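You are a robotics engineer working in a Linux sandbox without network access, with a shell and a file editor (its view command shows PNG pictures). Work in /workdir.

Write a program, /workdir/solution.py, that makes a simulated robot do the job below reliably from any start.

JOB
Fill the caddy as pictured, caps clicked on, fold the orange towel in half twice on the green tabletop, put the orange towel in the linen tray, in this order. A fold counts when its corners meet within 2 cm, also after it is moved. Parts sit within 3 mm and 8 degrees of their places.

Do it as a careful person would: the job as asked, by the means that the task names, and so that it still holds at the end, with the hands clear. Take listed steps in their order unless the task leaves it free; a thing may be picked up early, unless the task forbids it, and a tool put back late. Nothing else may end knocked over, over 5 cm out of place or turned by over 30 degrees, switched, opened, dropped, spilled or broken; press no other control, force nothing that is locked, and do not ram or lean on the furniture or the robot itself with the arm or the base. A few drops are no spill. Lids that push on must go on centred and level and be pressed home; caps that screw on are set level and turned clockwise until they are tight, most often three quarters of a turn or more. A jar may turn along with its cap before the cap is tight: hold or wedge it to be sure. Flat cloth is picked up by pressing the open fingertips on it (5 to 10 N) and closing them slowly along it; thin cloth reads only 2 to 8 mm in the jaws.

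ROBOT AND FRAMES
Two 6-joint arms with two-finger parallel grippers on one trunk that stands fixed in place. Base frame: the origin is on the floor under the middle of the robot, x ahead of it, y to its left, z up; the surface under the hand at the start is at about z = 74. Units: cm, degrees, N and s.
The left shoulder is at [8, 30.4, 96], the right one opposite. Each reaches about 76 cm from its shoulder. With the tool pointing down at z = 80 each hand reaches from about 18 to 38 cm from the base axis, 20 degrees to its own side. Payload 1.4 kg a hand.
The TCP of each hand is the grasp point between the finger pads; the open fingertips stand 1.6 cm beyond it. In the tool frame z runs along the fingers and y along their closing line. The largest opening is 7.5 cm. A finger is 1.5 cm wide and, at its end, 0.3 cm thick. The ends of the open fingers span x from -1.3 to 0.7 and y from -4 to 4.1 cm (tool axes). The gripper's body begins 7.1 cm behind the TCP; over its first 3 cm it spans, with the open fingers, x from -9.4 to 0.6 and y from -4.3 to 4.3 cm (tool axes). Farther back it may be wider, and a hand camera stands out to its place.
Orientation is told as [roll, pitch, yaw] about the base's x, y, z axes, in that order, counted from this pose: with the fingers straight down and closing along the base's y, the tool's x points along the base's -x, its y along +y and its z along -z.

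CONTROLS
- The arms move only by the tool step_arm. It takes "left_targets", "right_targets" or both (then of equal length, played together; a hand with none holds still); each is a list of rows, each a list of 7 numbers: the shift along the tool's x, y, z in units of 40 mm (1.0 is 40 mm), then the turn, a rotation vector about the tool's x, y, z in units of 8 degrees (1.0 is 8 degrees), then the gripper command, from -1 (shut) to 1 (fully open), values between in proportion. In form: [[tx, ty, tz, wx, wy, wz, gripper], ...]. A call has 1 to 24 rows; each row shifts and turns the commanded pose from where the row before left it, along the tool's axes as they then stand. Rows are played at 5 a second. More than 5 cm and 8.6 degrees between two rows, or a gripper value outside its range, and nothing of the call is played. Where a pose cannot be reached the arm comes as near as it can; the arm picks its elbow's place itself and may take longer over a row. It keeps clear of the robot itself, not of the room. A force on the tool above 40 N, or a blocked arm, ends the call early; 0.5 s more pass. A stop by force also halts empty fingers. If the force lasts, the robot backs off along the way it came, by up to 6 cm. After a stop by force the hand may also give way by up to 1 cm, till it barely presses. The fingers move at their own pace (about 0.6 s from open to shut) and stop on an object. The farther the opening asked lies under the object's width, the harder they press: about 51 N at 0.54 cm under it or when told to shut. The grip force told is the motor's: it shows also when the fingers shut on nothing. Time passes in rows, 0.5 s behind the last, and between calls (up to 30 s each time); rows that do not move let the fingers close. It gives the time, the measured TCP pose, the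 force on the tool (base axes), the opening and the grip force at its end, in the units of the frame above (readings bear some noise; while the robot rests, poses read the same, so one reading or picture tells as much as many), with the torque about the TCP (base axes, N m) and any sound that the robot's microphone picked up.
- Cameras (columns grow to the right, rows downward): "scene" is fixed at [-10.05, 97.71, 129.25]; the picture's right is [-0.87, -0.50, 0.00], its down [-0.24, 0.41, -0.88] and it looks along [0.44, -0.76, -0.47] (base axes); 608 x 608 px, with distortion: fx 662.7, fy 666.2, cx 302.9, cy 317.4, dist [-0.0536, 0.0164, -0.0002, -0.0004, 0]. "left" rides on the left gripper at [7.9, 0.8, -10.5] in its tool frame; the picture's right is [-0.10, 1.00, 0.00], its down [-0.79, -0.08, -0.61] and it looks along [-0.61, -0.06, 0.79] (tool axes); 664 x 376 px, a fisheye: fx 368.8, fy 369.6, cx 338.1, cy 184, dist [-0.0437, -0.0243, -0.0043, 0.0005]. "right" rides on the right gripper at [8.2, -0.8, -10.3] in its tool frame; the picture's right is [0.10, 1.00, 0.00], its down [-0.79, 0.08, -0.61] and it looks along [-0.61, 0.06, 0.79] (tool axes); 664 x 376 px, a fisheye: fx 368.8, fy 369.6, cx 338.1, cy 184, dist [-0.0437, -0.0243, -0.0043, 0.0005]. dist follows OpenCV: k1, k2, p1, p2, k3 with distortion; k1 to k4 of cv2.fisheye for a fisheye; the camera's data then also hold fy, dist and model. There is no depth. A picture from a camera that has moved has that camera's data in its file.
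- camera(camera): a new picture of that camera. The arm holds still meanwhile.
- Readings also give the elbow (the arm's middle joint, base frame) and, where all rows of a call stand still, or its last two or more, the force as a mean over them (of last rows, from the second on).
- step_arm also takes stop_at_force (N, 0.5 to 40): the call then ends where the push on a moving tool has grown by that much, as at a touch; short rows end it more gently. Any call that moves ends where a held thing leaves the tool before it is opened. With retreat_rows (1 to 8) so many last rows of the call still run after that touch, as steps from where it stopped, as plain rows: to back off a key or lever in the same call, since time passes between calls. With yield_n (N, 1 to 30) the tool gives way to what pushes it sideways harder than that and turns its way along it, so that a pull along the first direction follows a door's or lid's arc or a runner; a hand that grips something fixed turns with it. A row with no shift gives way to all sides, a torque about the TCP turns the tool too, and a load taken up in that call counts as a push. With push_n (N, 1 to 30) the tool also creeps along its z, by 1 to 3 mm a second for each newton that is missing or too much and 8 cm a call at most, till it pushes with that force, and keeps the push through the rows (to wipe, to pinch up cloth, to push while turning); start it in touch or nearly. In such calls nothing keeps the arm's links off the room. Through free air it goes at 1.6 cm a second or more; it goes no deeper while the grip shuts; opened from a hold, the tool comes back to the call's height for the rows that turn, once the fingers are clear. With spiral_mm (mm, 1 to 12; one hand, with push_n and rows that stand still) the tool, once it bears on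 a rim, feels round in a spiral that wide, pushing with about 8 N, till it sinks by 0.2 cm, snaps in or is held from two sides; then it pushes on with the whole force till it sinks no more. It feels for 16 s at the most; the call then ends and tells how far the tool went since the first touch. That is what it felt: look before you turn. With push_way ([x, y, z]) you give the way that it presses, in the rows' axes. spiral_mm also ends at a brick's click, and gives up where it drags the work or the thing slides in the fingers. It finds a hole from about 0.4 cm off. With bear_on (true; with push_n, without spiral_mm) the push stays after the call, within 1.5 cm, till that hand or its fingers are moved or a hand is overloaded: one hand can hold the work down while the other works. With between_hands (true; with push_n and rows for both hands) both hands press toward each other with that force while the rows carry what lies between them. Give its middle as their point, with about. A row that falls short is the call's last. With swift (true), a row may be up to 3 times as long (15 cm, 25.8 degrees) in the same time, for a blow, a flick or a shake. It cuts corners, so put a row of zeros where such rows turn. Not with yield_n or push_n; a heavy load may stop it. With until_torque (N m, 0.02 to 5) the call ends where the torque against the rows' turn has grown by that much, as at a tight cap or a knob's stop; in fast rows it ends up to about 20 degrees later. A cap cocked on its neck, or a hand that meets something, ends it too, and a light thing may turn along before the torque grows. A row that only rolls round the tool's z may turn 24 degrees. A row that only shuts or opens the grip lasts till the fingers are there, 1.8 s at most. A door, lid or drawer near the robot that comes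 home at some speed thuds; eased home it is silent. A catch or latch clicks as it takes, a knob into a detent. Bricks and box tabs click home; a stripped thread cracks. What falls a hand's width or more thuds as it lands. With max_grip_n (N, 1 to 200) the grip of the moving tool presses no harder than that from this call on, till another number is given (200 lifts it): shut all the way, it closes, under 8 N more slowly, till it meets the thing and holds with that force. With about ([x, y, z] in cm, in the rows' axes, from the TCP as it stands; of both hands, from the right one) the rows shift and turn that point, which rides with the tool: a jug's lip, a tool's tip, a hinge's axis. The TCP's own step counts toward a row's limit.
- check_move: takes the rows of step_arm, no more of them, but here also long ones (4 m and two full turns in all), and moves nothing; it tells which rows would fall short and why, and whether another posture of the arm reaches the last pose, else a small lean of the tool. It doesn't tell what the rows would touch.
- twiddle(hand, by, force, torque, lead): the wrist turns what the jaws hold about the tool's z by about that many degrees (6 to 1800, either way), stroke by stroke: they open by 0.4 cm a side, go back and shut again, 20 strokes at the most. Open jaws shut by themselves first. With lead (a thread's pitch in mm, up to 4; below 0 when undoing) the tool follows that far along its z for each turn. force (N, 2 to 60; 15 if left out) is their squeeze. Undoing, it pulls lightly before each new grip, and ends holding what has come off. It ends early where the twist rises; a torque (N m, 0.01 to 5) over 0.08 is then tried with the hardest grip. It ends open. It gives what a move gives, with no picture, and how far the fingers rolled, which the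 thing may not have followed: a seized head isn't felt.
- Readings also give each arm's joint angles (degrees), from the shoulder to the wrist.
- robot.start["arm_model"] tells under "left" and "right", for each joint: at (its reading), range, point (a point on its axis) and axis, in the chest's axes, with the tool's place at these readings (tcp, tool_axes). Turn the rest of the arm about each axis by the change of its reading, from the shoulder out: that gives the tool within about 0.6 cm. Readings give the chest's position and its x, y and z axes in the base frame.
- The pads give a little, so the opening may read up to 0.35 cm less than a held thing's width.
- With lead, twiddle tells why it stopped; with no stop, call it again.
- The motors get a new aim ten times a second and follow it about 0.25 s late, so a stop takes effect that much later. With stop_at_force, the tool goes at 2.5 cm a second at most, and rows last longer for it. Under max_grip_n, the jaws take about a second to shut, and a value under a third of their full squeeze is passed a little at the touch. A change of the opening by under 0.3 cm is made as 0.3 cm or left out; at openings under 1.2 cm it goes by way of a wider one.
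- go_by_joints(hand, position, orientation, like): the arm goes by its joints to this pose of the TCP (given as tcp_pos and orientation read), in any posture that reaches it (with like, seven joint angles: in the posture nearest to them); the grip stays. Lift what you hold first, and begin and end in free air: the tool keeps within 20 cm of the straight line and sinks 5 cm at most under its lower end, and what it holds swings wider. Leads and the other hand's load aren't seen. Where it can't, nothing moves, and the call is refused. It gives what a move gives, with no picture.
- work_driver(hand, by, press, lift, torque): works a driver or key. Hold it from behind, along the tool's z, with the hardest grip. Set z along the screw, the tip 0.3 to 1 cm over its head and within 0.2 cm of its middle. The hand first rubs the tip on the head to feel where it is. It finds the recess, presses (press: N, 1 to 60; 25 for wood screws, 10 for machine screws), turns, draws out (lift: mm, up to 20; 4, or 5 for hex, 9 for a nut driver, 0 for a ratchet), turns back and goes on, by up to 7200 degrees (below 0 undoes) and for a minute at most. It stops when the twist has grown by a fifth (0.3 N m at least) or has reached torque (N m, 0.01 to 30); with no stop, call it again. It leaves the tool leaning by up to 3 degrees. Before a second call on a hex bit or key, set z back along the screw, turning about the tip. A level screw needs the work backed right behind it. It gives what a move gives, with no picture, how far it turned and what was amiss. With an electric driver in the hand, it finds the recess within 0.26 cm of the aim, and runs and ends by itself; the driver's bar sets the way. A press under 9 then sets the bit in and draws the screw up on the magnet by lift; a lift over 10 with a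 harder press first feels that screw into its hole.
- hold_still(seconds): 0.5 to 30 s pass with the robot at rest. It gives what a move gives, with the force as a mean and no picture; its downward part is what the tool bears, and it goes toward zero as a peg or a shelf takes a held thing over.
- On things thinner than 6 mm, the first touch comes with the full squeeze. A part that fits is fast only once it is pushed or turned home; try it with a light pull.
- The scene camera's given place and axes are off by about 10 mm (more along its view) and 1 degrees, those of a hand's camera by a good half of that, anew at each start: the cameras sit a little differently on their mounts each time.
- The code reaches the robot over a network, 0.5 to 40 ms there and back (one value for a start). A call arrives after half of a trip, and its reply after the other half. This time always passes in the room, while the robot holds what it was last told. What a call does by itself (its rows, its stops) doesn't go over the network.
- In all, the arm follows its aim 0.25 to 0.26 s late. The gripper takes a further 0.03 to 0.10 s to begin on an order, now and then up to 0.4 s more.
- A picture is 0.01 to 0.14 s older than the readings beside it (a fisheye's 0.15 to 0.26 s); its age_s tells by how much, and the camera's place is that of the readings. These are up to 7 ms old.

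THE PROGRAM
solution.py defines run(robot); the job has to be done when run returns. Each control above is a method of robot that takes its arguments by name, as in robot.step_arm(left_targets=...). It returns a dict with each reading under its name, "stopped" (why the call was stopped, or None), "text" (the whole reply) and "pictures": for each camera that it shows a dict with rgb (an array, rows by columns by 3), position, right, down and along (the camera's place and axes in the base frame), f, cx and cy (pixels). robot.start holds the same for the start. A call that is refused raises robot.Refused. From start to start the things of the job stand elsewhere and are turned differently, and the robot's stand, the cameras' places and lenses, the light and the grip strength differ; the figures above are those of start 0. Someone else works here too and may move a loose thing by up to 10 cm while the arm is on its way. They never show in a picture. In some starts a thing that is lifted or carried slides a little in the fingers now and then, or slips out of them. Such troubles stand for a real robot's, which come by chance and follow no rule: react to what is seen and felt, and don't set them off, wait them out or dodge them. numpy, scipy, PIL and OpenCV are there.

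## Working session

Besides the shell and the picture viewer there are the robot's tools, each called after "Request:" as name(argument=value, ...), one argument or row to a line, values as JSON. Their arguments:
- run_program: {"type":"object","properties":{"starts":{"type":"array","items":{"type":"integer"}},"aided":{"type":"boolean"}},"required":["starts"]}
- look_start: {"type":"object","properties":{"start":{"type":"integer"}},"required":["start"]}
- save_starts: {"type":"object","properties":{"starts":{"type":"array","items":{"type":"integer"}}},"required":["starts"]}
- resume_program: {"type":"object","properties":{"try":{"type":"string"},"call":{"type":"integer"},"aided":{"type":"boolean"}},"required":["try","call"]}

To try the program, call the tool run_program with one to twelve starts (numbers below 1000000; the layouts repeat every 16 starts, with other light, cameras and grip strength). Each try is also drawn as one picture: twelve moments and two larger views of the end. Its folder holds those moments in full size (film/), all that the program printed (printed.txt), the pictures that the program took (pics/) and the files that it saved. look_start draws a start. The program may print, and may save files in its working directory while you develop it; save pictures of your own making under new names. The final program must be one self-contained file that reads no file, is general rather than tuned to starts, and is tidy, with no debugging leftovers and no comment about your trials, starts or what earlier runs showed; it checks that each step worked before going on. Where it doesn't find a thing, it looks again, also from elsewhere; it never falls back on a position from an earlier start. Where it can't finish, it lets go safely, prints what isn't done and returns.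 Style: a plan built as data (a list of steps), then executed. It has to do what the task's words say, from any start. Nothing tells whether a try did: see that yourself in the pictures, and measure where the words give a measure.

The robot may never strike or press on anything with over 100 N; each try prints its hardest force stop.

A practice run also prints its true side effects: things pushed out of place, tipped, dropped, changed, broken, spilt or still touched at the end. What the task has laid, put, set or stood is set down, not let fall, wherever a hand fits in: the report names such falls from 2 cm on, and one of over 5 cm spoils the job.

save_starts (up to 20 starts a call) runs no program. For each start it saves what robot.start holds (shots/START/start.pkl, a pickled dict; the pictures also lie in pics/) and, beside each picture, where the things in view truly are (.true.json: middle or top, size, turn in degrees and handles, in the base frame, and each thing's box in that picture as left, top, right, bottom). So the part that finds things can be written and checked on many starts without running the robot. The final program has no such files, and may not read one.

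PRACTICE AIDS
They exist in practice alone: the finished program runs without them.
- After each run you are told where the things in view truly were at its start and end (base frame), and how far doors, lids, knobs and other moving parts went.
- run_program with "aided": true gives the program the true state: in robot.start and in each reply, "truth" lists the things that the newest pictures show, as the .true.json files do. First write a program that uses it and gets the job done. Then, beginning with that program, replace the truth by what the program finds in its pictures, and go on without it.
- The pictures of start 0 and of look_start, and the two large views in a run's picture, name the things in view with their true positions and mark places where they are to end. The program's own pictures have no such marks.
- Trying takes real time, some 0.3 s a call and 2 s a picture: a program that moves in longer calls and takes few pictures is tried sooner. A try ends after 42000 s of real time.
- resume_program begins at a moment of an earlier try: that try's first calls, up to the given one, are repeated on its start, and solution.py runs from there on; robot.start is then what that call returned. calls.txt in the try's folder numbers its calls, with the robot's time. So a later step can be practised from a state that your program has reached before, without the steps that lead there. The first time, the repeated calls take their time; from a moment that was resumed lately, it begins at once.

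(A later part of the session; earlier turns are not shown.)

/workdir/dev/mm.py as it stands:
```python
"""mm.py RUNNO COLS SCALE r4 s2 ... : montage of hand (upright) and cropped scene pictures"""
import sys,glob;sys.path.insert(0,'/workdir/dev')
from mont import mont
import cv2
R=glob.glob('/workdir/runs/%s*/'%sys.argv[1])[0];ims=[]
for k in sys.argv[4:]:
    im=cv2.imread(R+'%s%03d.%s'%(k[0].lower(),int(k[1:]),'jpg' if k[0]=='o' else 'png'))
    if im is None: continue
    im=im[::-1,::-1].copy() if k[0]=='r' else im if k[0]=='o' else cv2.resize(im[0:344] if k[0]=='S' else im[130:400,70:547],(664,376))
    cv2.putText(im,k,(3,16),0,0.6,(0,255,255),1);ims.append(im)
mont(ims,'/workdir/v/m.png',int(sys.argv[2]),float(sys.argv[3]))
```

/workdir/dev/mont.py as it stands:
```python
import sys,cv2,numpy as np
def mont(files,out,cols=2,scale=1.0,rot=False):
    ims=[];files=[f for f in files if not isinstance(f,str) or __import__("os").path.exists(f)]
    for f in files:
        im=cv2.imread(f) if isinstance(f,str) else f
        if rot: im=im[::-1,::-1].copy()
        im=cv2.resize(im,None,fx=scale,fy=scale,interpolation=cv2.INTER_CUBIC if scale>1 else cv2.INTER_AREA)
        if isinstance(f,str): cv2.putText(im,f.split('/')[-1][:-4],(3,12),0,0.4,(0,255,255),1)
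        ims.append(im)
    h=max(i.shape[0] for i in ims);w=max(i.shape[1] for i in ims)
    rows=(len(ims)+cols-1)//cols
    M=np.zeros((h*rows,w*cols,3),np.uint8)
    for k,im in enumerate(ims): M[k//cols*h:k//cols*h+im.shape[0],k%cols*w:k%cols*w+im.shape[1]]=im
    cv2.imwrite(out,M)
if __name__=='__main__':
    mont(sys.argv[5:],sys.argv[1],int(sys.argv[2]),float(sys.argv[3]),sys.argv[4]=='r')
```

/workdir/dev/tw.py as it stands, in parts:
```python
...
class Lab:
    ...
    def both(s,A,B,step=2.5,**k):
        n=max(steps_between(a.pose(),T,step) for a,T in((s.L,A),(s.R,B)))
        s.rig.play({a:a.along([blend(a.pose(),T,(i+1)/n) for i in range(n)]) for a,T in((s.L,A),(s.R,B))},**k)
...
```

View /workdir/v/m1.png

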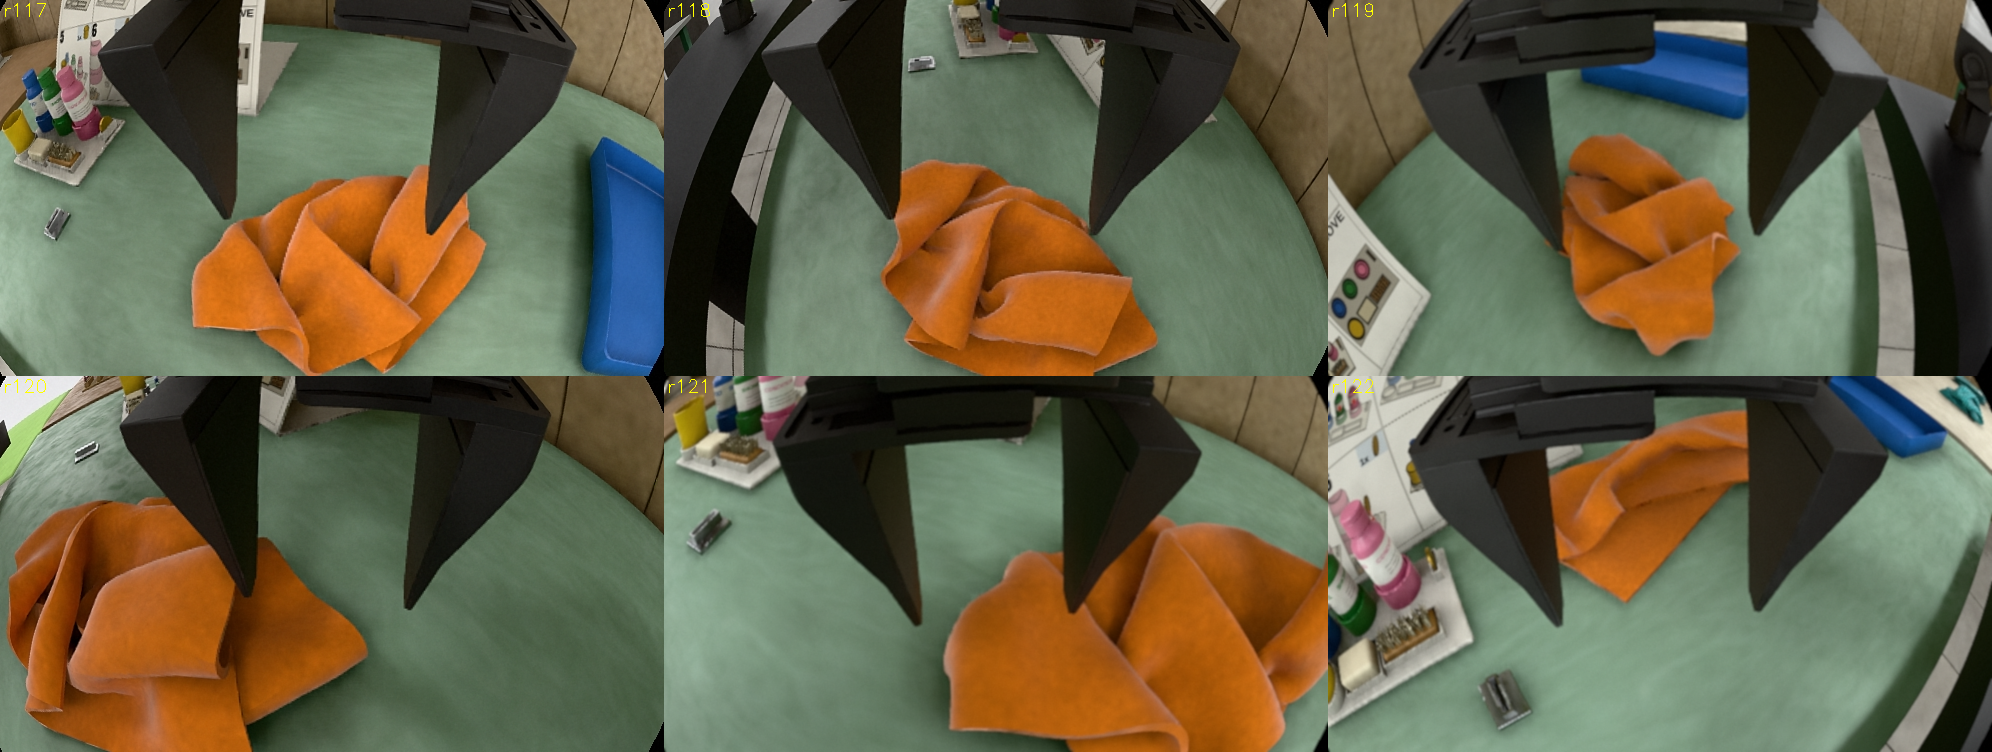

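View /workdir/v/m.png

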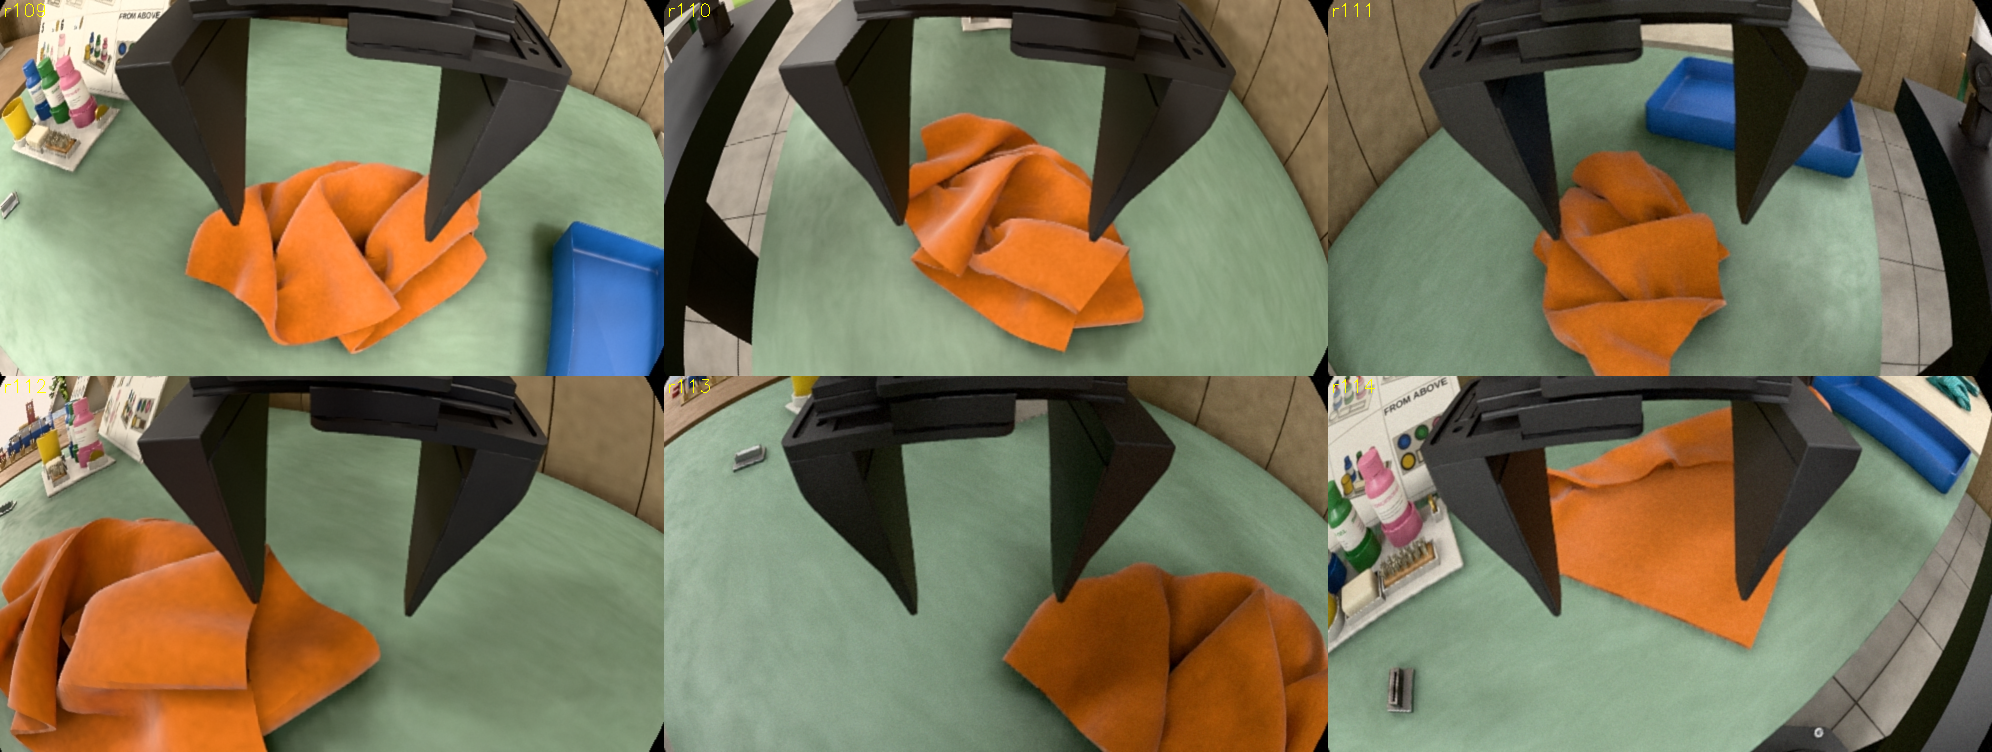

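```bash
cd /workdir
cat src/35_things.py src/40_scene.py; python3 dev/mm.py 070_start47 3 0.8 o95 o96 o97 o98 o105 o155
```

```text
# ---------------------------------------------------------------- the things of the job

WHITE = (PALE, GREY)
METAL = (PALE, GREY, DARK, WOOD, OTHER, YELLOW)
FLOOR = 0.8
COLOURS = {"blue": BLUE, "green": GREEN, "pink": PINK}
RINGS = {"blue": (3.3, 7.19), "green": (3.3, 0.98), "pink": (3.3, -5.23)}
MUG_RING, SOAP_DISH, BRUSH_DISH, SLOT = (-3.0, 7.77), (-3.17, 1.63), (-3.17, -5.06), (3.23, -9.7)
COLLAR = 9.04


def bottle_shape(colour):
    return [turned([(1.85, 0), (1.89, 0.05), (1.89, 3.3)], [colour]),
            turned([(1.92, 3.3), (1.92, 7.08)], WHITE),
            turned([(1.89, 7.08), (1.89, 7.71), (1.31, 8.48)], [colour]),
            turned([(1.34, 8.8), (1.34, COLLAR)], [colour]),
            turned([(0.89, 8.48), (0.89, 10.04), (0.76, 10.2)], [colour])]


def cap_shape(colour):
    return [turned([(1.35, 0), (1.35, 1.87), (1.23, 2.0)], [colour])]


def ring_shape(colour, at=(0, 0)):
    return [turned([(2.365, FLOOR), (2.365, 3.37)], [colour], at)]


def disc(radius, thickness, colours):
    """A coin about its middle, its faces looking along y."""
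    angles = np.arange(24) * np.pi / 12
    return Piece([(radius * math.sin(a), y, radius * math.cos(a)) for a in angles
                  for y in (-thickness / 2, thickness / 2)], colours, 0.15)


@functools.lru_cache(maxsize=64)
def finger_shape(width):
    """Both fingers in the tool's frame."""
    shape = []
    for side in (1, -1):
        def level(z, front, back, thickness):
            return [(front, side * width / 2, z), (front, side * (width / 2 + thickness), z),
                    (back, side * width / 2, z), (back, side * (width / 2 + 0.15), z)]

        tip, knee, root = level(1.65, 0.47, -0.71, 0.28), level(-0.62, 0.45, -2.49, 0.69), level(-3, 0.45, -3.93, 1.61)
        shape += [Piece(tip + knee, [DARK, GREY], 0.15), Piece(knee + root, [DARK, GREY], 0.15),
                  Piece(level(-2.9, 0.55, -4.03, 1.7) + level(-7, 1, -9, 3), [])]
    return shape


MUG = [turned([(2.15, 0), (2.47, 6.95), (2.42, 7.0)], [YELLOW])]
SOAP = [block((3.4, 5.0, 2.17), 0, WHITE, rounding=0.51)]
BRISTLES = (2.2, 6.1, 1.35)
BRUSH = [block(BRISTLES, 1.15, []), block((2.4, 6.4, 1.2), 0, METAL + (ORANGE,), rounding=0.3)]
ROUGH_BRUSH = [block((2.3, 6.2, 2.4), 0, METAL + (ORANGE,), rounding=0.3), block((1, 1, 0.5), 0.3, (WOOD, YELLOW))]
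HOLDER = [block((2.7, 0.9, 2.4), 0.4, []), block((4.0, 3.0, 0.02), 0.38, METAL)]
ROUGH_HOLDER = [block((4.0, 3.0, 0.02), 0.38, METAL), block((1.5, 0.1, 1.5), 1.2, (YELLOW, WOOD))]
COIN = [disc(1.3, 0.22, (YELLOW, WOOD, OTHER))]
CADDY = [block((12.37, 21.6, 0.585), FLOOR - 0.585, WHITE, rounding=0.29),
         turned([(2.65, FLOOR), (2.65, 2.37)], WHITE, MUG_RING),
         block((4.15, 5.7, 0.87), FLOOR, WHITE, SOAP_DISH),
         block((3.15, 7.15, 0.87), FLOOR, WHITE, BRUSH_DISH),
         block((3.45, 1.0, 1.22), FLOOR, WHITE, SLOT)]
CADDY += [ring_shape(COLOURS[name], at)[0] for name, at in RINGS.items()]
TRAY = [Piece([(x * (14 + r * math.cos(a)), y * (9 + r * math.sin(a)), z) for r, z in ((1.35, 0), (1.5, 4.4))
               for a in np.radians(range(0, 91, 22)) for x in (1, -1) for y in (1, -1)], [BLUE], 0.5)]
FURNITURE = [block((40, 90, 11), TABLE_Z, [], (-4.5, 0)), turned([(6, 85), (6, 104)], [], (7, 30.4)),
             turned([(6, 85), (6, 104)], [], (7, -30.4))]


class Thing:
    """Something to be found. It lies at a spot on the table, or rides on a holder: a hand or another thing."""

    def __init__(self, name, shape, period=0, rough=None):
        self.name, self.shape, self.rough, self.period = name, shape, rough or shape, period
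        self.spot, self.index, self.placed = None, None, False
        self.holder, self.offset, self.seated, self.hints = None, None, False, []
        self.height, self.large = max(piece.high[2] for piece in shape), shape[0].radius > 10
        self.colours = functools.reduce(lambda a, b: a | b, [piece.colours for piece in shape + self.rough])

    @property
    def found(self):
        return self.holder.found if isinstance(self.holder, Thing) else self.placed

    def pose(self):
        return on_table(*self.spot) if self.holder is None else self.holder.pose() @ self.offset

    def put_on(self, holder, offset, seated=False):
        self.holder, self.offset, self.seated, self.placed, self.hints = holder, offset, seated, True, []

    def lose(self):
        self.holder, self.offset, self.seated, self.placed = None, None, False, False


def job_things():
    things = [Thing("caddy", CADDY, 360)]
    things += [Thing(f"{name} bottle", bottle_shape(colour)) for name, colour in COLOURS.items()]
    things += [Thing("mug", MUG)]
    things += [Thing(f"{name} cap", cap_shape(colour)) for name, colour in COLOURS.items()]
    things += [Thing("soap", SOAP, 180), Thing("brush", BRUSH, 180, ROUGH_BRUSH),
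               Thing("coin holder", HOLDER, 180, ROUGH_HOLDER), Thing("coin", COIN, 180), Thing("tray", TRAY, 180)]
    things[-2].put_on(things[-3], pose((0, 0, 1.75)))
    return {thing.name: thing for thing in things}
# ---------------------------------------------------------------- where things are

class Scene:
    """A Kalman filter over both arms' errors and the spots of the things on the table, and a map of the bare table."""

    MAP = lattice((0, 90), (-80, 80), (TABLE_Z, TABLE_Z), 1.0).reshape(161, 91, 3)

    def __init__(self, rig):
        self.rig, self.things = rig, job_things()
        self.caddy, self.tray = self.things["caddy"], self.things["tray"]
        self.bare, size = np.zeros(self.MAP.shape[:2], bool), len(Arm.ERRORS)
        self.mean = np.r_[Arm.ERRORS, Arm.ERRORS, np.zeros(3 * len(self.things))]
        self.cov = np.diag(np.r_[Arm.SPREADS, Arm.SPREADS, np.ones(3 * len(self.things))] ** 2)
        for i, arm in enumerate(rig.arms):
            arm.index, arm.errors = np.arange(size) + i * size, self.mean[i * size:(i + 1) * size]
        for i, thing in enumerate(self.things.values()):
            first = 2 * size + 3 * i
            thing.index, thing.spot = np.arange(3) + first, self.mean[first:first + 3]

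    def look(self, arm):
        """A new picture from a hand's camera, with that hand's fingers masked."""
        view = View(self.rig.robot.camera(camera=arm.name)["pictures"][arm.name])
        local, kept = arm.index[15:], math.exp(-arm.travelled / 45)
        self.mean[local] *= kept
        self.cov[local] *= kept
        self.cov[:, local] *= kept
        self.cov[local, local] += (1 - kept ** 2) * Arm.SPREADS[15:] ** 2
        view.arm, view.pose, arm.travelled = arm, arm.camera(), 0.0
        fingers = finger_shape(round(max(arm.width, 0.0), 2))
        if arm.width > 3 and not self.held_by(arm):
            self.measure_fingers(view, fingers)
        robot = view.cover(fingers, arm.pose(), 5) | view.facing(FURNITURE[:1])
        view.labels[robot & view.showing(1 << DARK | 1 << GREY)] = UNSEEN
        view.labels[view.cover(fingers, arm.pose(), 1)] = UNSEEN
        steep = np.linalg.norm(self.MAP - view.eye, axis=2) < 2 * (view.eye[2] - TABLE_Z)
        lying = all(hand.width > 3 for hand in self.rig.arms)
        self.bare |= steep & view.showing(1 << TABLE | lying << ORANGE, view.labels_at(view.project(self.MAP)))
        return view

    def room(self, without=None):
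        """A function that tells how far points lie inside the bare table, with one thing thought away."""
        free = ndimage.binary_fill_holes(ndimage.binary_opening(self.bare, np.ones((5, 5))))
        gaps = ndimage.distance_transform_edt(free) - ndimage.distance_transform_edt(~free) + 0.5 - free
        for thing in self.things.values():
            if thing.found and thing.holder is None and thing is not without:
                local = apply(inverse(thing.pose()), self.MAP.reshape(-1, 3))
                gaps = np.min([gaps] + [piece.gap(local - 9 * UP).reshape(gaps.shape) for piece in thing.shape[:2]], axis=0)

        def inside(points):
            cells = np.moveaxis(points - self.MAP[0, 0], -1, 0)[1::-1]
            return ndimage.map_coordinates(gaps, cells, order=1, mode="nearest")
        return inside

    def held_by(self, arm):
        return [thing for thing in self.things.values() if thing.holder is arm]

    def rates(self, view, where, index):
        """How the pose at which something appears in a picture changes with the state."""
        H, seen = np.zeros((6, len(self.mean))), where()
        for i in np.r_[view.arm.index, index].astype(int):
            self.mean[i] += 0.01
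            H[:, i] = difference(view.pose @ inverse(view.arm.camera()) @ where(), seen) / 0.01
            self.mean[i] -= 0.01
        return H

    def correct(self, view, H, spread, step, information):
        """Take in a fitted pose, which lies a step from the expected one."""
        prior = np.linalg.inv(spread)
        gain = self.cov @ H.T @ prior
        self.mean += gain @ step
        self.cov -= gain @ (spread - np.linalg.inv(prior + information)) @ gain.T
        view.pose = view.arm.camera()

    def measure_fingers(self, view, fingers):
        tool, H = view.arm.pose(), self.rates(view, view.arm.pose, [])
        spread = H @ self.cov @ H.T + np.linalg.inv(stiffness(0.12, 0.5))
        reach = 40 if spread[0, 0] > 0.1 else 10
        fit = fit_outline(view, fingers, tool, np.linalg.inv(spread), reach=reach, against_dark=True)
        if fit.good(35, 0.5):
            self.correct(view, H, spread, difference(fit.pose, tool), fit.information)

    def spread_of(self, view, thing):
        """The rates of a thing's apparent pose, and its covariance."""
        base = thing
        while isinstance(base.holder, Thing):
            base = base.holder
        H = self.rates(view, thing.pose, base.index)
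        sight, size = thing.pose()[:3, 3] - view.eye, 2 * max(piece.radius for piece in thing.shape)
        noise = np.linalg.inv(stiffness(0.03, 0.25 + 5 / size) if base is thing else stiffness(0.15, 2.5))
        noise[:3, :3] += np.outer(sight, sight) * (0.004 + 0.001 * norm(sight) / size) ** 2
        return H, H @ self.cov @ H.T + noise

    def around(self, view, thing):
        """The other things that may hide a part of this one."""
        middle = apply(thing.pose(), (0, 0, thing.height / 2))
        reach = max(piece.radius for piece in thing.shape) + 7
        return [(other.shape, other.pose()) for other in self.things.values() if other.found and other is not thing
                and norm(cross(other.pose()[:3, 3] - middle, unit(middle - view.eye))) < reach + 8 * other.large]

    def forget(self, thing, spot, shift=3.0, turn=15.0):
        """Start a thing's spot afresh."""
        thing.spot[:] = spot
        self.cov[thing.index] = self.cov[:, thing.index] = 0
        self.cov[thing.index, thing.index] = vec(shift, shift, turn) ** 2

    def measure(self, view, thing, start=None, share=0.6):
        """Fit a thing's outline from where it is expected, or from another start. Returns the fit, if it is sound."""
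        expected = thing.pose()
        if not view.inside(view.project(apply(expected, (0, 0, thing.height / 2))), -25 - 20 * thing.height - 200 * thing.large):
            return None
        H, spread = self.spread_of(view, thing)
        prior, others = np.linalg.inv(spread), self.around(view, thing)
        fit = fit_outline(view, thing.shape, expected if start is None else start, prior, others,
                          reach=10, centre=expected)
        step = difference(fit.pose, expected)
        inner = view.cover(thing.shape, fit.pose, -2) & (view.labels != UNSEEN)
        for shape, place in others:
            if norm(place[:3, 3] - view.eye) < norm(expected[:3, 3] - view.eye) + 4 and shape is not CADDY:
                inner &= ~view.cover(shape, place)
        filled = view.showing(thing.colours)[inner].sum() / max(inner.sum(), 1)
        enough = 0.4 * len(outline(view, thing.shape, fit.pose, others, whole=True)[0])
        surprise = step @ prior @ step
        glimpsed = start is None and thing.found and fit.good(30, 0.75) and surprise < 20
        if not (glimpsed or fit.good(max(12, min(enough, 110)), share)) or filled < 0.7 or surprise > 40:
            return None
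        self.correct(view, H, spread, step, fit.information)
        return fit

    def find(self, view, thing, roam=0.0):
        """Look for a loose thing where it is expected, then round about. One that was moved gets a new spot."""
        doubt = 0.0
        if thing.found:
            doubt = math.sqrt(np.trace(self.spread_of(view, thing)[1][:2, :2]))
            if doubt < 1.2 and self.measure(view, thing, share=0.7):
                return True
            centre, reach = thing.spot.copy(), max(roam, 1.5 + 3 * doubt)
        else:
            centre, reach = view.on_level(view.centre, TABLE_Z), 45.0
        old = self.mean.copy(), self.cov.copy()
        spots = self.candidates(view, thing, centre, reach)
        if doubt > 1.2 and thing.large:
            spots += sorted(centre + lattice((-6, 6), (-6, 6), (0, 0), 1.5), key=lambda spot: norm(spot - centre))
        for spot in spots:
            spot[2] = thing.spot[2] + wrap(spot[2] - thing.spot[2], thing.period or 1e-6)
            if thing.found and self.measure(view, thing, on_table(*spot)):
                return True
        for spot in spots if not thing.found or (roam and doubt < 1.2) else []:
            self.forget(thing, spot)
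            if self.measure(view, thing, share=0.68):
                thing.put_on(None, None)
                return True
            self.mean[:], self.cov = old[0], old[1].copy()
        thing.hints += [] if thing.found else spots[:2]
        return False

    def in_plain_sight(self, view, thing):
        """Whether nearly all of a thing would show in a picture."""
        points = np.vstack([piece.corners[::5] for piece in thing.shape])
        eye_level = norm(thing.pose()[:3, 3] - view.eye)
        mask = view.labels == UNSEEN
        for shape, place in self.around(view, thing):
            if norm(place[:3, 3] - view.eye) < eye_level + 3 and shape is not CADDY:
                mask = mask | view.cover(shape, place)
        pixels = view.project(apply(thing.pose(), points))
        hidden = view.sample(mask.astype(np.float32), pixels[None]).ravel() > 0
        return eye_level < 48 and (view.inside(pixels, 4) & ~hidden).mean() > 0.9

    def candidates(self, view, thing, centre, reach):
        if thing is self.tray:
            return search(view, TRAY, centre, reach, np.arange(-90, 90, 8), 0.9)
        if thing is not self.caddy:
            yaws = np.arange(0, thing.period or 1, 10)
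            return [spot for spot in search(view, thing.rough, centre, reach, yaws) if self.may_lie_at(spot)]
        rings = [(vec(*RINGS[name]), spot[:2]) for name, colour in COLOURS.items()
                 for spot in search(view, ring_shape(colour), centre, reach + 8, [0], 0.4)]
        pairs = []
        for (a, seen_a), (b, seen_b) in itertools.combinations(rings, 2):
            if norm(a - b) > 1 and abs(norm(seen_a - seen_b) / norm(a - b) - 1) < 0.17:
                yaw = bearing(seen_a - seen_b) - bearing(a - b)
                pairs.append((-norm(a - b), vec(*((seen_a + seen_b) / 2 - turn_z(yaw)[:2, :2] @ (a + b) / 2), yaw)))
        return [spot for _, spot in sorted(pairs, key=lambda pair: pair[0])][:5]

    def may_lie_at(self, spot):
        """Loose things lie between the robot and the picture board, whose drawings are not to be taken for them."""
        x, y, _ = apply(inverse(self.caddy.pose()), (*spot[:2], TABLE_Z))
        return self.caddy.found and spot[0] > 12 and -34 < x < 8.5 and -50 < y < 30

    def update(self, view, wanted=None):
        """Find or refresh the loose things in a picture: the large ones, then with those masked the small ones."""
        seen, things = set(), list(self.things.values())
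        for group in [things[:5]] + [[thing] for thing in things[5:]]:
            for thing in group:
                if thing.holder is None and thing.name != "coin" and (thing is not self.tray or view.arm is self.rig.right):
                    due = thing.found and self.in_plain_sight(view, thing)
                    if self.find(view, thing, 14.0 if due or thing is wanted else 0.0):
                        seen.add(thing)
                    elif due and self.shows_table(view, thing):
                        thing.lose()
                elif thing.seated and thing.name.endswith("bottle") and self.measure(view, thing, share=0.7):
                    seen.add(thing)
            for thing in group:
                if thing.found:
                    self.mask(view, thing)
        return seen

    def mask(self, view, thing):
        """Blank a thing out of a picture, but for what stands before it."""
        T, own = thing.pose(), np.zeros(view.labels.shape, bool)
        for colours in {piece.colours for piece in thing.shape}:
            own |= view.cover([piece for piece in thing.shape if piece.colours == colours], T, 2) & view.showing(colours or thing.colours)
        for shape, place in self.around(view, thing):
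            if norm(place[:3, 3] - view.eye) < norm(T[:3, 3] - view.eye) + 6 * (thing is self.caddy) and shape is not CADDY:
                own &= ~view.cover(shape, place, 3)
        view.labels[own] = UNSEEN

    def glance(self):
        """Take hints of where missing things may be from the room's camera."""
        view = View(self.rig.robot.camera(camera="scene")["pictures"]["scene"])
        for thing in self.things.values():
            if thing.found:
                self.mask(view, thing)
        for thing in self.things.values():
            if not thing.found and thing.holder is None and thing is not self.tray:
                thing.hints += self.candidates(view, thing, vec(40, 25), 45.0)[:2]

    def shows_table(self, view, thing):
        """Whether there is bare table where a thing should surely be."""
        sure = np.trace(self.spread_of(view, thing)[1][:2, :2]) < 0.5
        return sure and (view.labels[view.cover(thing.shape, thing.pose())] == TABLE).mean() > 0.7

    def refit(self, view, thing, about, prior):
        """The pose of a thing that may be off the table, fitted about one of its points, or None."""
        others, expected = self.around(view, thing), thing.pose()
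        if thing.name == "soap":
            view = copy.copy(view)
            white = view.cover(CADDY, self.caddy.pose(), 3) & view.showing(self.things["soap"].colours)
            beside = white & ~view.cover(thing.shape, expected, 10)
            if beside.sum() > 300:
                plain = white & (cv2.blur(view.creamy, (3, 3)) < np.median(view.creamy[beside]) + 0.2)
                view.labels = np.where(plain, OTHER, view.labels)
            others = [([piece.painted(OTHER) for piece in shape] if shape is CADDY else shape, T) for shape, T in others]
        shape = [piece.moved(-about) for piece in thing.shape]
        if thing.name == "brush":
            shape[1] = shape[1].painted(WOOD, YELLOW, ORANGE, OTHER)
        for reach in (12, 30):
            fit = fit_outline(view, shape, expected @ pose(about), prior, others, reach=reach)
            if fit.good(12, 0.55):
                return fit.pose @ pose(-about)
        return None

    def measure_held(self, view, thing):
        """Refit how a thing sits in the fingers. Returns whether it showed."""
        tool = view.arm.pose()
        axes = np.kron(np.eye(2), tool[:3, :3])
        prior = axes @ stiffness((0.3, 0.1, 0.3), (1.5, 4, 0.7 if thing.period else 2)) @ axes.T
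        seen = self.refit(view, thing, apply(inverse(thing.offset), PAD), prior)
        if seen is not None:
            thing.offset = inverse(tool) @ seen
        return seen is not None

    def measure_seated(self, view, thing):
        """Refit how a thing sits on another. Returns whether it showed."""
        if thing.name == "brush":
            wood = view.showing(1 << WOOD | 1 << YELLOW | 1 << ORANGE)
            inside, around = (wood & view.cover(thing.shape[1:], thing.pose(), grow) for grow in (3, 25))
            return inside.sum() > max(150, 0.9 * around.sum())
        seen = self.refit(view, thing, vec(0, 0, thing.height / 2), stiffness(0.25, 5))
        if seen is not None:
            thing.offset = inverse(thing.holder.pose()) @ seen
        return seen is not None
```

View /workdir/v/m.png

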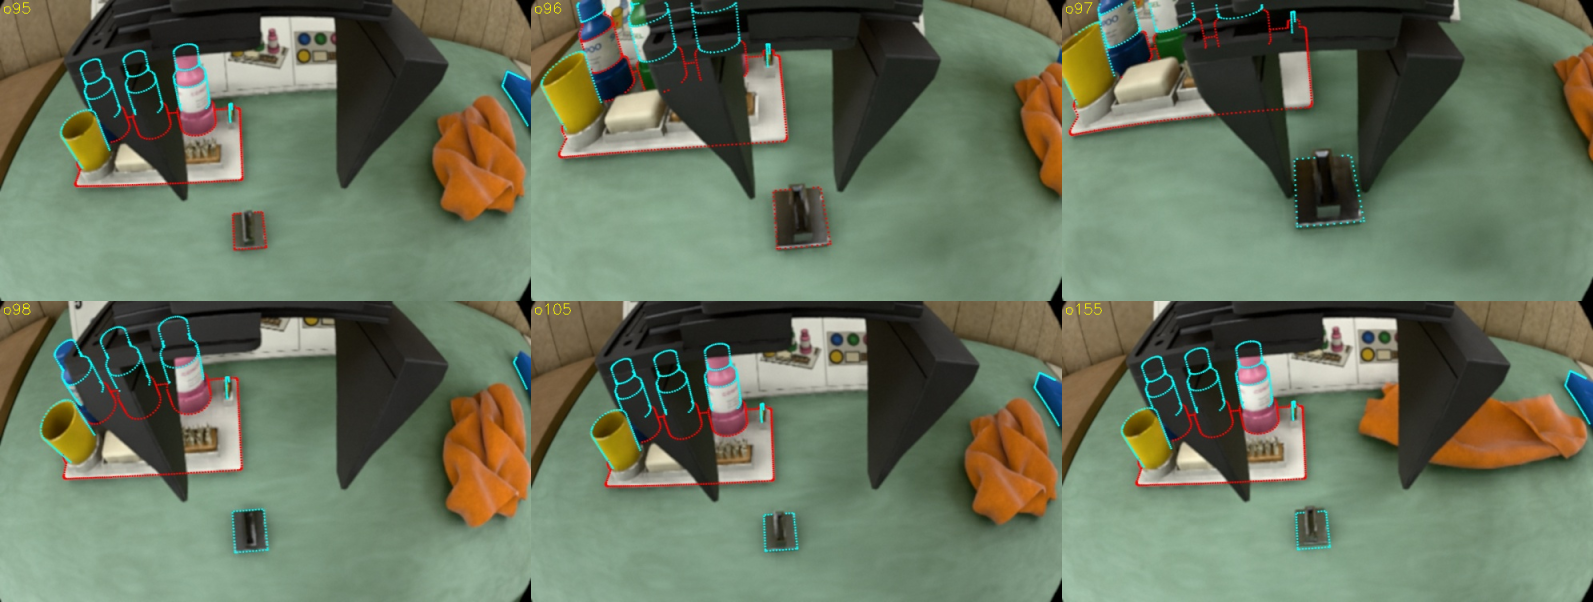

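```bash
cd /workdir && cat src/30_vision.py; cat dev/vt.py | head -40; ls runs/070_start47/pics | head -5
```

```text
# ---------------------------------------------------------------- pictures

OTHER, TABLE, BLUE, GREEN, PINK, ORANGE, YELLOW, WOOD, PALE, GREY, DARK, UNSEEN = range(12)


class View:
    """A picture with its lens, its pose in the base frame and a colour label for each pixel."""

    def __init__(self, picture):
        self.rgb = np.asarray(picture["rgb"], np.float32)
        self.height, self.width = self.rgb.shape[:2]
        self.focal = vec(picture["f"], picture["fy"])
        self.centre = vec(picture["cx"], picture["cy"])
        self.dist = np.array(picture["dist"], float)
        self.fisheye = picture["model"] == "fisheye"
        self.pose = camera_pose(picture)
        self.labels = self.label_colours()

    def label_colours(self):
        """Colours are judged against the tabletop's, which takes out exposure and colour cast."""
        level = np.log(cv2.GaussianBlur(self.rgb, (0, 0), 0.7) + 8)
        red, blue, bright = level[..., 0] - level[..., 1], level[..., 2] - level[..., 1], level.max(axis=2)
        table = (red < -0.07) & (red > -0.45) & (blue < -0.03) & (blue > -0.45) & (bright > 4.2)
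        usual = (-0.16, -0.21, 5.0)
        if table.sum() > 4000:
            usual = [np.median(channel[table]) for channel in (red, blue, bright)]
        red, blue, bright = red - usual[0], blue - usual[1], bright - usual[2]
        shade = np.minimum(bright, 0)
        labels = np.full(red.shape, OTHER, np.uint8)
        neutral = (red > 0.08) & (red < 0.42) & (blue > -0.16) & (blue < 0.42)
        labels[neutral] = GREY
        labels[neutral & (bright > -0.3)] = PALE
        labels[(bright < -0.55) & (red > -0.05) & (red < 0.5) & (blue > -0.25)] = DARK
        labels[(red < 0.085) & (blue < 0.13) & (blue > -0.6)] = TABLE
        labels[(red > 0.15) & (blue < -0.2)] = WOOD
        labels[(bright < -1.05) | ((bright < -0.7) & (red > 0.085))] = DARK
        labels[(red > 0.1) & (red < 0.62) & (blue < -0.6 + 0.3 * shade)] = YELLOW
        labels[(red > 0.56 - 0.15 * shade) & (blue < 0.08)] = ORANGE
        labels[(red > 0.42 - 0.1 * shade) & (blue > 0.13)] = PINK
        labels[(red < 0.1) & (blue - 0.25 * red > 0.42)] = BLUE
        labels[(red < -0.1) & (blue < -0.1) & (red + blue < -0.42 + 0.65 * shade)] = GREEN
        self.creamy, self.ruddy = bright - 3 * blue, red
        return labels

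    def copy(self):
        twin = copy.copy(self)
        twin.labels = self.labels.copy()
        return twin

    @property
    def eye(self):
        return self.pose[:3, 3]

    def project(self, points):
        """Pixels of base-frame points; those behind or far beside the camera land outside the picture."""
        local = (np.asarray(points, float) - self.eye) @ self.pose[:3, :3]
        radius = np.maximum(np.hypot(local[..., 0], local[..., 1]), 1e-9)
        angle = np.arctan2(radius, local[..., 2])
        k = self.dist
        if self.fisheye:
            a = angle * angle
            spread = np.where(angle < 1.15, angle * (1 + a * (k[0] + a * (k[1] + a * (k[2] + a * k[3])))), 2 * angle)
        else:
            a = np.tan(np.minimum(angle, 1.0)) ** 2
            spread = np.sqrt(a) * (1 + a * (k[0] + a * k[1]))
        return self.centre + self.focal * local[..., :2] * (spread / radius)[..., None]

    def rays(self, pixels):
        flat = (np.asarray(pixels, float) - self.centre) / self.focal
        spread = np.maximum(np.linalg.norm(flat, axis=-1), 1e-9)
        k, guess = self.dist, spread
        for _ in range(12):
            a = guess * guess
            grown = 1 + a * (k[0] + a * (k[1] + (a * (k[2] + a * k[3]) if self.fisheye else 0)))
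            guess = np.minimum(spread / grown, 1.25)
        angle = guess if self.fisheye else np.arctan(guess)
        local = np.concatenate([flat * (np.sin(angle) / spread)[..., None], np.cos(angle)[..., None]], axis=-1)
        return local @ self.pose[:3, :3].T

    def on_level(self, pixels, z):
        rays = self.rays(pixels)
        return self.eye + rays * ((z - self.eye[2]) / np.minimum(rays[..., 2], -1e-3))[..., None]

    def inside(self, pixels, border=0):
        u, v = pixels[..., 0], pixels[..., 1]
        within_lens = np.linalg.norm((pixels - self.centre) / self.focal, axis=-1) < 0.93
        return (u >= border) & (v >= border) & (u <= self.width - 1 - border) & (v <= self.height - 1 - border) & within_lens

    def labels_at(self, pixels):
        u = np.clip(np.rint(pixels[..., 0]), 0, self.width - 1).astype(int)
        v = np.clip(np.rint(pixels[..., 1]), 0, self.height - 1).astype(int)
        return np.where(self.inside(pixels), self.labels[v, u], UNSEEN)

    def cover(self, shape, T, grow=0):
        """The pixels that a shape takes up."""
        mask = np.zeros((self.height, self.width), np.uint8)
        for piece in shape:
            pixels = self.project(apply(T, piece.points))
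            if self.inside(pixels, -30).any():
                cv2.fillConvexPoly(mask, cv2.convexHull(np.rint(pixels).astype(np.int32)), 1)
        kernel = np.ones((2 * abs(grow) + 1,) * 2, np.uint8)
        return (cv2.dilate if grow > 0 else cv2.erode)(mask, kernel) > 0

    def facing(self, solids):
        """The pixels whose rays meet large solids that stand in the base frame."""
        grid = np.stack(np.meshgrid(np.arange(2, self.width, 4), np.arange(2, self.height, 4)), axis=-1)
        met = np.any([np.isfinite(solid.entry(self.eye, self.rays(grid).reshape(-1, 3))) for solid in solids], axis=0)
        return cv2.resize(met.reshape(grid.shape[:2]).astype(np.uint8), (self.width, self.height)) > 0

    def showing(self, colours, labels=None):
        return (colours >> (self.labels if labels is None else labels).astype(int)) & 1 > 0

    def sample(self, image, pixels):
        pixels = pixels.astype(np.float32)
        return cv2.remap(image, pixels[..., 0], pixels[..., 1], cv2.INTER_LINEAR, borderMode=cv2.BORDER_REPLICATE)

    def find_edges(self, pixels, normals, colours, reach, against_dark):
        """Along each normal, how far off the nearest place lies where the wanted colour ends (nan: none)."""
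        offsets = np.arange(-reach - 4, reach + 4.01, 0.5)
        lines = pixels[:, None] + offsets[None, :, None] * normals[:, None]
        labels = self.labels_at(lines)
        own = self.showing(colours[:, None], labels).astype(int)
        unknown = (labels == UNSEEN) | ((labels == DARK) & (own == 0) & (not against_dark))
        middle = np.arange(8, len(offsets) - 8)
        before = sum(own[:, middle - k] for k in (0, 1, 3, 5))
        after = sum(own[:, middle + k] | unknown[:, middle + k] for k in (3, 5, 7))
        ends = (before == 4) & (own[:, middle + 1] == 0) & (after == 0)
        nearest = middle[np.argmin(np.where(ends, np.abs(offsets[middle]), 1e3), axis=1)]
        window = np.arange(-6, 7)
        profile = self.sample(self.rgb, lines)[np.arange(len(pixels))[:, None], nearest[:, None] + window]
        change = profile[:, -2:].mean(axis=1) - profile[:, :2].mean(axis=1)
        slope = np.einsum("nkc,nc->nk", profile[:, 2:] - profile[:, :-2], unit(change))
        weight = np.maximum(slope - 0.4 * slope.max(axis=1, keepdims=True), 0)
        found = offsets[nearest] + 0.5 * (weight @ window[1:-1]) / np.maximum(weight.sum(axis=1), 1e-6)
        found[~ends.any(axis=1) | (np.linalg.norm(change, axis=1) < 12)] = np.nan
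        return found, ~unknown[:, len(offsets) // 2 + np.arange(-6, 7, 3)].any(axis=1)


# ---------------------------------------------------------------- shapes and their outlines

class Piece:
    """A convex solid whose outline shows in the given colours."""

    def __init__(self, corners, colours, spacing=0.3, is_round=False):
        self.corners, self.is_round = np.asarray(corners, float), is_round
        self.low, self.high = self.corners.min(axis=0), self.corners.max(axis=0)
        self.colours = sum(1 << colour for colour in colours)
        hull = ConvexHull(self.corners)
        self.planes = np.unique(hull.equations.round(6), axis=0)
        self.middle = self.corners.mean(axis=0)
        self.radius = np.linalg.norm(self.corners - self.middle, axis=1).max()
        rows = []
        for face, (triangle, neighbours) in enumerate(zip(hull.simplices, hull.neighbors)):
            for k, other in enumerate(neighbours):
                first, second = hull.equations[face, :3], hull.equations[other, :3]
                if other > face and first @ second < 0.9999:
                    a, b = self.corners[np.delete(triangle, k)]
                    count = max(1, round(norm(b - a) / spacing))
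                    rows += [(a + (b - a) * (i + 0.5) / count, unit(b - a), first, second) for i in range(count)]
        self.points, self.tangents, self.first, self.second = np.array(rows).transpose(1, 0, 2)

    def painted(self, *colours):
        piece = copy.copy(self)
        piece.colours = sum(1 << colour for colour in colours)
        return piece

    def moved(self, shift):
        piece = copy.copy(self)
        for name in ("corners", "points", "middle", "low", "high"):
            setattr(piece, name, getattr(self, name) + shift)
        piece.planes = np.column_stack([self.planes[:, :3], self.planes[:, 3] - self.planes[:, :3] @ shift])
        return piece

    def entry(self, eye, rays):
        """Distance at which each ray enters the solid (inf: it misses), in the solid's frame."""
        gap = -(self.planes[:, :3] @ eye + self.planes[:, 3])
        rate = rays @ self.planes[:, :3].T
        reach = gap / np.where(np.abs(rate) < 1e-9, 1e-9, rate)
        enter = np.where(rate < 0, reach, -np.inf).max(axis=1)
        leave = np.where(rate >= 0, reach, np.inf).min(axis=1)
        return np.where((enter < leave) & (leave > 0), enter, np.inf)

    def gap(self, points):
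        """Distance of points from the upright column that holds the solid (below 0: inside)."""
        aside, half = np.abs(points - (self.low + self.high) / 2)[:, :2], (self.high - self.low)[:2] / 2
        over = np.linalg.norm(aside, axis=1, keepdims=True) - half[0] if self.is_round else aside - half
        over = np.column_stack([over, points[:, 2] - self.high[2]])
        return np.linalg.norm(np.maximum(over, 0), axis=1) + np.minimum(over.max(axis=1), 0)


def turned(profile, colours, at=(0, 0), sides=36):
    """A solid of revolution from (radius, height) pairs."""
    angles = np.arange(sides) * 2 * np.pi / sides
    corners = [(at[0] + r * math.cos(a), at[1] + r * math.sin(a), z) for r, z in profile for a in angles]
    return Piece(corners, colours, is_round=True)


def block(size, low, colours, at=(0, 0), rounding=0.0, spacing=0.3):
    signs = np.array([(x, y, z) for x in (-1, 1) for y in (-1, 1) for z in (-1, 1)], float)
    bulge = unit(np.array([(x, y, z) for x in range(3) for y in range(3) for z in range(3) if max(x, y, z) == 2], float))
    corners = (np.array(size) / 2 - rounding + rounding * (bulge if rounding else bulge[:1]))[None] * signs[:, None]
    return Piece(corners.reshape(-1, 3) + (at[0], at[1], low + size[2] / 2), colours, spacing)


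def outline(view, shape, T, others=(), whole=False):
    """The visible outline of a shape at pose T: points, their pixels, outward normals and colours."""
    eye = apply(inverse(T), view.eye)
    solids = [(piece, T) for piece in shape] + [(piece, place) for pieces, place in others for piece in pieces]
    found = []
    for piece in shape:
        if not piece.colours:
            continue
        sight = piece.points - eye
        rim = (np.einsum("ij,ij->i", piece.first, sight) < 0) != (np.einsum("ij,ij->i", piece.second, sight) < 0)
        out = unit(np.cross(piece.tangents[rim], sight[rim]))
        out *= np.sign(np.einsum("ij,ij->i", out, (piece.first + piece.second)[rim]))[:, None]
        points, out, along = apply(T, piece.points[rim]), out @ T[:3, :3].T, piece.tangents[rim] @ T[:3, :3].T
        depth = np.linalg.norm(points - view.eye, axis=1)
        rays = unit(points + out * (2.0 * depth / view.focal[0])[:, None] - view.eye)
        clear = np.ones(len(points), bool)
        for solid, place in solids:
            to_middle = apply(place, solid.middle) - view.eye
            near = np.linalg.norm(np.cross(rays, to_middle), axis=1) < solid.radius
            if solid is not piece and near.any():
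                hit = solid.entry(apply(inverse(place), view.eye), rays[near] @ place[:3, :3])
                clear[near] &= np.isinf(hit) if solid.colours & piece.colours or not solid.colours else hit > depth[near] - 0.4
        found.append((points[clear], out[clear], along[clear], np.full(clear.sum(), piece.colours)))
    points, out, along, colours = (np.concatenate(column) for column in zip(*found))
    pixels = view.project(points)
    normals = unit(view.project(points + 0.01 * along) - pixels)[:, ::-1] * (1, -1)
    normals *= np.sign(np.einsum("ij,ij->i", normals, view.project(points + 0.01 * out) - pixels))[:, None]
    shown = view.inside(pixels, 3) | whole
    return points[shown], pixels[shown], normals[shown], colours[shown]


class Fit:
    """A shape's pose as a picture shows it, with how much of the outline bears it out."""

    def __init__(self, T, information=None, matched=0, share=0.0):
        self.pose, self.matched, self.share = T, matched, share
        self.information = np.zeros((6, 6)) if information is None else information

    def good(self, matched=20, share=0.55):
        return self.matched >= matched and self.share >= share


def stiffness(shift, turn):
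    """The weight of a prior from its spreads: cm along, and degrees about, the base's axes."""
    return np.diag(1 / np.r_[np.broadcast_to(shift, 3), np.radians(np.broadcast_to(turn, 3))] ** 2)


def fit_outline(view, shape, start, prior, others=(), reach=12, against_dark=False, centre=None):
    """Move a shape from its start pose until its outline lies on the picture's colour edges."""
    T, centre = start, start if centre is None else centre
    fit = Fit(start)
    for span in [reach, reach] + [s for s in (24, 12, 6, 6) if s < reach] + [3, 3]:
        points, pixels, normals, colours = outline(view, shape, T, others)
        if len(points) < 6:
            return Fit(start)
        off, visible = view.find_edges(pixels, normals, colours, span, against_dark)
        seen = np.isfinite(off)
        if seen.sum() < 6:
            return Fit(start)
        points, pixels, normals, off = points[seen], pixels[seen], normals[seen], off[seen]
        rate = np.stack([np.einsum("ij,ij->i", view.project(points + 0.01 * axis) - pixels, normals) for axis in np.eye(3)], 1) / 0.01
        J = np.hstack([rate, np.cross(points - T[:3, 3], rate)])
        step, pull = np.zeros(6), prior @ difference(centre, T)
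        for width in (span / 2, span / 3, span / 5, span / 5):
            weight = 1 / (1 + ((off - J @ step) / width) ** 2) ** 2 / max(width, 0.8) ** 2
            information = J.T @ (J * weight[:, None])
            step = np.linalg.solve(information + prior, J.T @ (weight * off) + pull)
        T = nudged(T, step)
        matched = int((np.abs(off - J @ step) < 1.3).sum())
        fit = Fit(T, information, matched, matched / max(matched, visible.sum(), 1))
    return fit


def on_table(x, y, yaw=0.0):
    return pose((x, y, TABLE_Z), turn_z(yaw))


def search(view, shape, centre, reach, yaws, slack=0.3):
    """Places on the table, as x, y and yaw, where the picture shows a shape's outline, best first."""
    axis = np.arange(-reach, reach + 0.01, 1.3 * slack)
    grid = np.stack(np.meshgrid(axis + centre[0], axis + centre[1], [TABLE_Z]), axis=-1).reshape(-1, 3)
    key = shape[-1]
    away = cv2.distanceTransform((~view.showing(key.colours)).astype(np.uint8), cv2.DIST_L2, 3)
    pixels, scales = view.project(grid + key.middle), view.focal[0] / np.linalg.norm(grid - view.eye, axis=1)
    near = view.sample(away, pixels.reshape(len(axis), -1, 2)).ravel() < 0.35 * key.radius * scales
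    seeds = near & view.inside(pixels) & (scales > 5)
    grid, scales = grid[seeds], scales[seeds]
    cells = np.unique(grid[:, :2] // 6, axis=0, return_inverse=True)[1].ravel()
    found = []
    for cell in np.unique(cells):
        places, scale = grid[cells == cell], scales[cells == cell].mean()
        middle = places.mean(axis=0)
        for yaw in yaws:
            points, _, normals, colours = outline(view, shape, pose(middle, turn_z(yaw)), whole=True)
            some = slice(None, None, 1 + len(points) // 48)
            pixels = view.project(points[some] + (places - middle)[:, None])
            inner, outer = (view.labels_at(pixels + sign * max(slack * scale, 2.0) * normals[some]) for sign in (-1, 1))
            seen = (inner != UNSEEN) & (outer != UNSEEN)
            borne = seen & view.showing(colours[some], inner) & ~view.showing(colours[some], outer)
            scores = borne.sum(axis=1) / np.maximum(seen.sum(axis=1), 0.7 * seen.shape[1] + 1e-6)
            found.append((scores.max(), vec(*places[scores.argmax(), :2], yaw)))
    best = []
    for score, spot in sorted(found, key=lambda entry: -entry[0]):
        if score > 0.42 and all(norm((spot - other)[:2]) > 1.5 for other in best):
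            best.append(spot)
    return best[:4]
import sys,pickle,time
sys.path.insert(0,'/workdir/dev')
import glob
for f in sorted(glob.glob('/workdir/src/[1-8]*.py')): exec(compile(open(f).read(),f,'exec'))
from mont import mont
np.set_printoptions(suppress=True,linewidth=200,precision=2)
PAL=np.array([[255,0,255],[110,150,110],[255,80,0],[0,200,0],[180,120,255],[0,120,255],[0,255,255],[30,70,120],[255,255,255],[140,140,140],[20,20,20],[0,0,0]],np.uint8)
def labim(v): return PAL[v.labels]
def draw(v,items,zoom=1,crop=None,im=None,edges=False):
    im=np.ascontiguousarray(v.rgb[...,::-1].astype(np.uint8)) if im is None else im
    im=cv2.resize(im,None,fx=zoom,fy=zoom,interpolation=cv2.INTER_CUBIC);allp=[]
    for shape,T in items:
        P,u,n,c=outline(v,shape,T);allp.append(u)
        for x in u: cv2.circle(im,tuple(np.rint(((x+.5)*zoom-.5)*16).astype(int)),int(6+4*min(zoom,3)),(0,0,255),-1,cv2.LINE_AA,4)
        if edges and len(u):
            off,_=v.find_edges(u,n,c,3,True)
            for x in (u+off[:,None]*n)[np.isfinite(off)]: cv2.circle(im,tuple(np.rint(((x+.5)*zoom-.5)*16).astype(int)),14,(255,255,0),-1,cv2.LINE_AA,4)
    if crop is not None:
        c=np.vstack(allp).mean(0) if len(np.vstack(allp)) else v.centre
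        im=cv2.getRectSubPix(im,(int(crop[0]*zoom),int(crop[1]*zoom)),tuple(map(float,np.rint(c*zoom))))
    return im[::-1,::-1].copy() if v.fisheye else im
from scipy.spatial import cKDTree
def calibrate(make,d,free,V,T,prior=None,its=5,dark=False,first=24,minm=60,pw=3.0,others=None):
    """fit dims d[free] of shape make(d) over views V with free poses T"""
    d=dict(d);prior=stiffness(3,10) if prior is None else prior;d0=dict(d);T0=list(T);n=len(free)
    for it in range(its):
        S=make(d);SS=[make({**d,k:d[k]+0.02}) for k in free];H=np.zeros((n,n));g=np.zeros(n);rs=[];fs=[]
        for k,v in enumerate(V):
            ot=others[k] if others else ()
            f=fit_outline(v,S,T[k],prior,ot,reach=first if it==0 else 6,against_dark=dark,centre=T0[k]);T[k]=f.pose;fs.append(f)
            if not f.good(minm,0.4): continue
            P,u,nn,c=outline(v,S,T[k],ot);off,_=v.find_edges(u,nn,c,3,dark);ok=np.abs(off)<1.5;P,u,nn,off,c=P[ok],u[ok],nn[ok],off[ok],c[ok]
            rate=np.stack([np.einsum("ij,ij->i",v.project(P+0.01*a)-u,nn) for a in np.eye(3)],1)/0.01
            D=[]
            for s2 in SS:
                _,u2,n2,c2=outline(v,s2,T[k],ot);dist,j=cKDTree(np.c_[u2,n2*15,c2]).query(np.c_[u,nn*15,c])
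                e=np.einsum('ij,ij->i',u2[j]-u,unit(n2[j]+nn));D.append(np.where((np.abs(e)<1.2)&(dist<8),e,0)/0.02)
            J=np.hstack([rate,np.cross(P-T[k][:3,3],rate),np.array(D).T]);A=J.T@J;b=J.T@off
            A[:6,:6]+=prior*0.6;b[:6]+=0.6*prior@difference(T0[k],T[k]);K=A[6:,:6]@np.linalg.inv(A[:6,:6])
            H+=A[6:,6:]-K@A[:6,6:];g+=b[6:]-K@b[:6];rs.append(off)
000_left.json
000_left.png
000_right.json
000_right.png
000_scene.json
```

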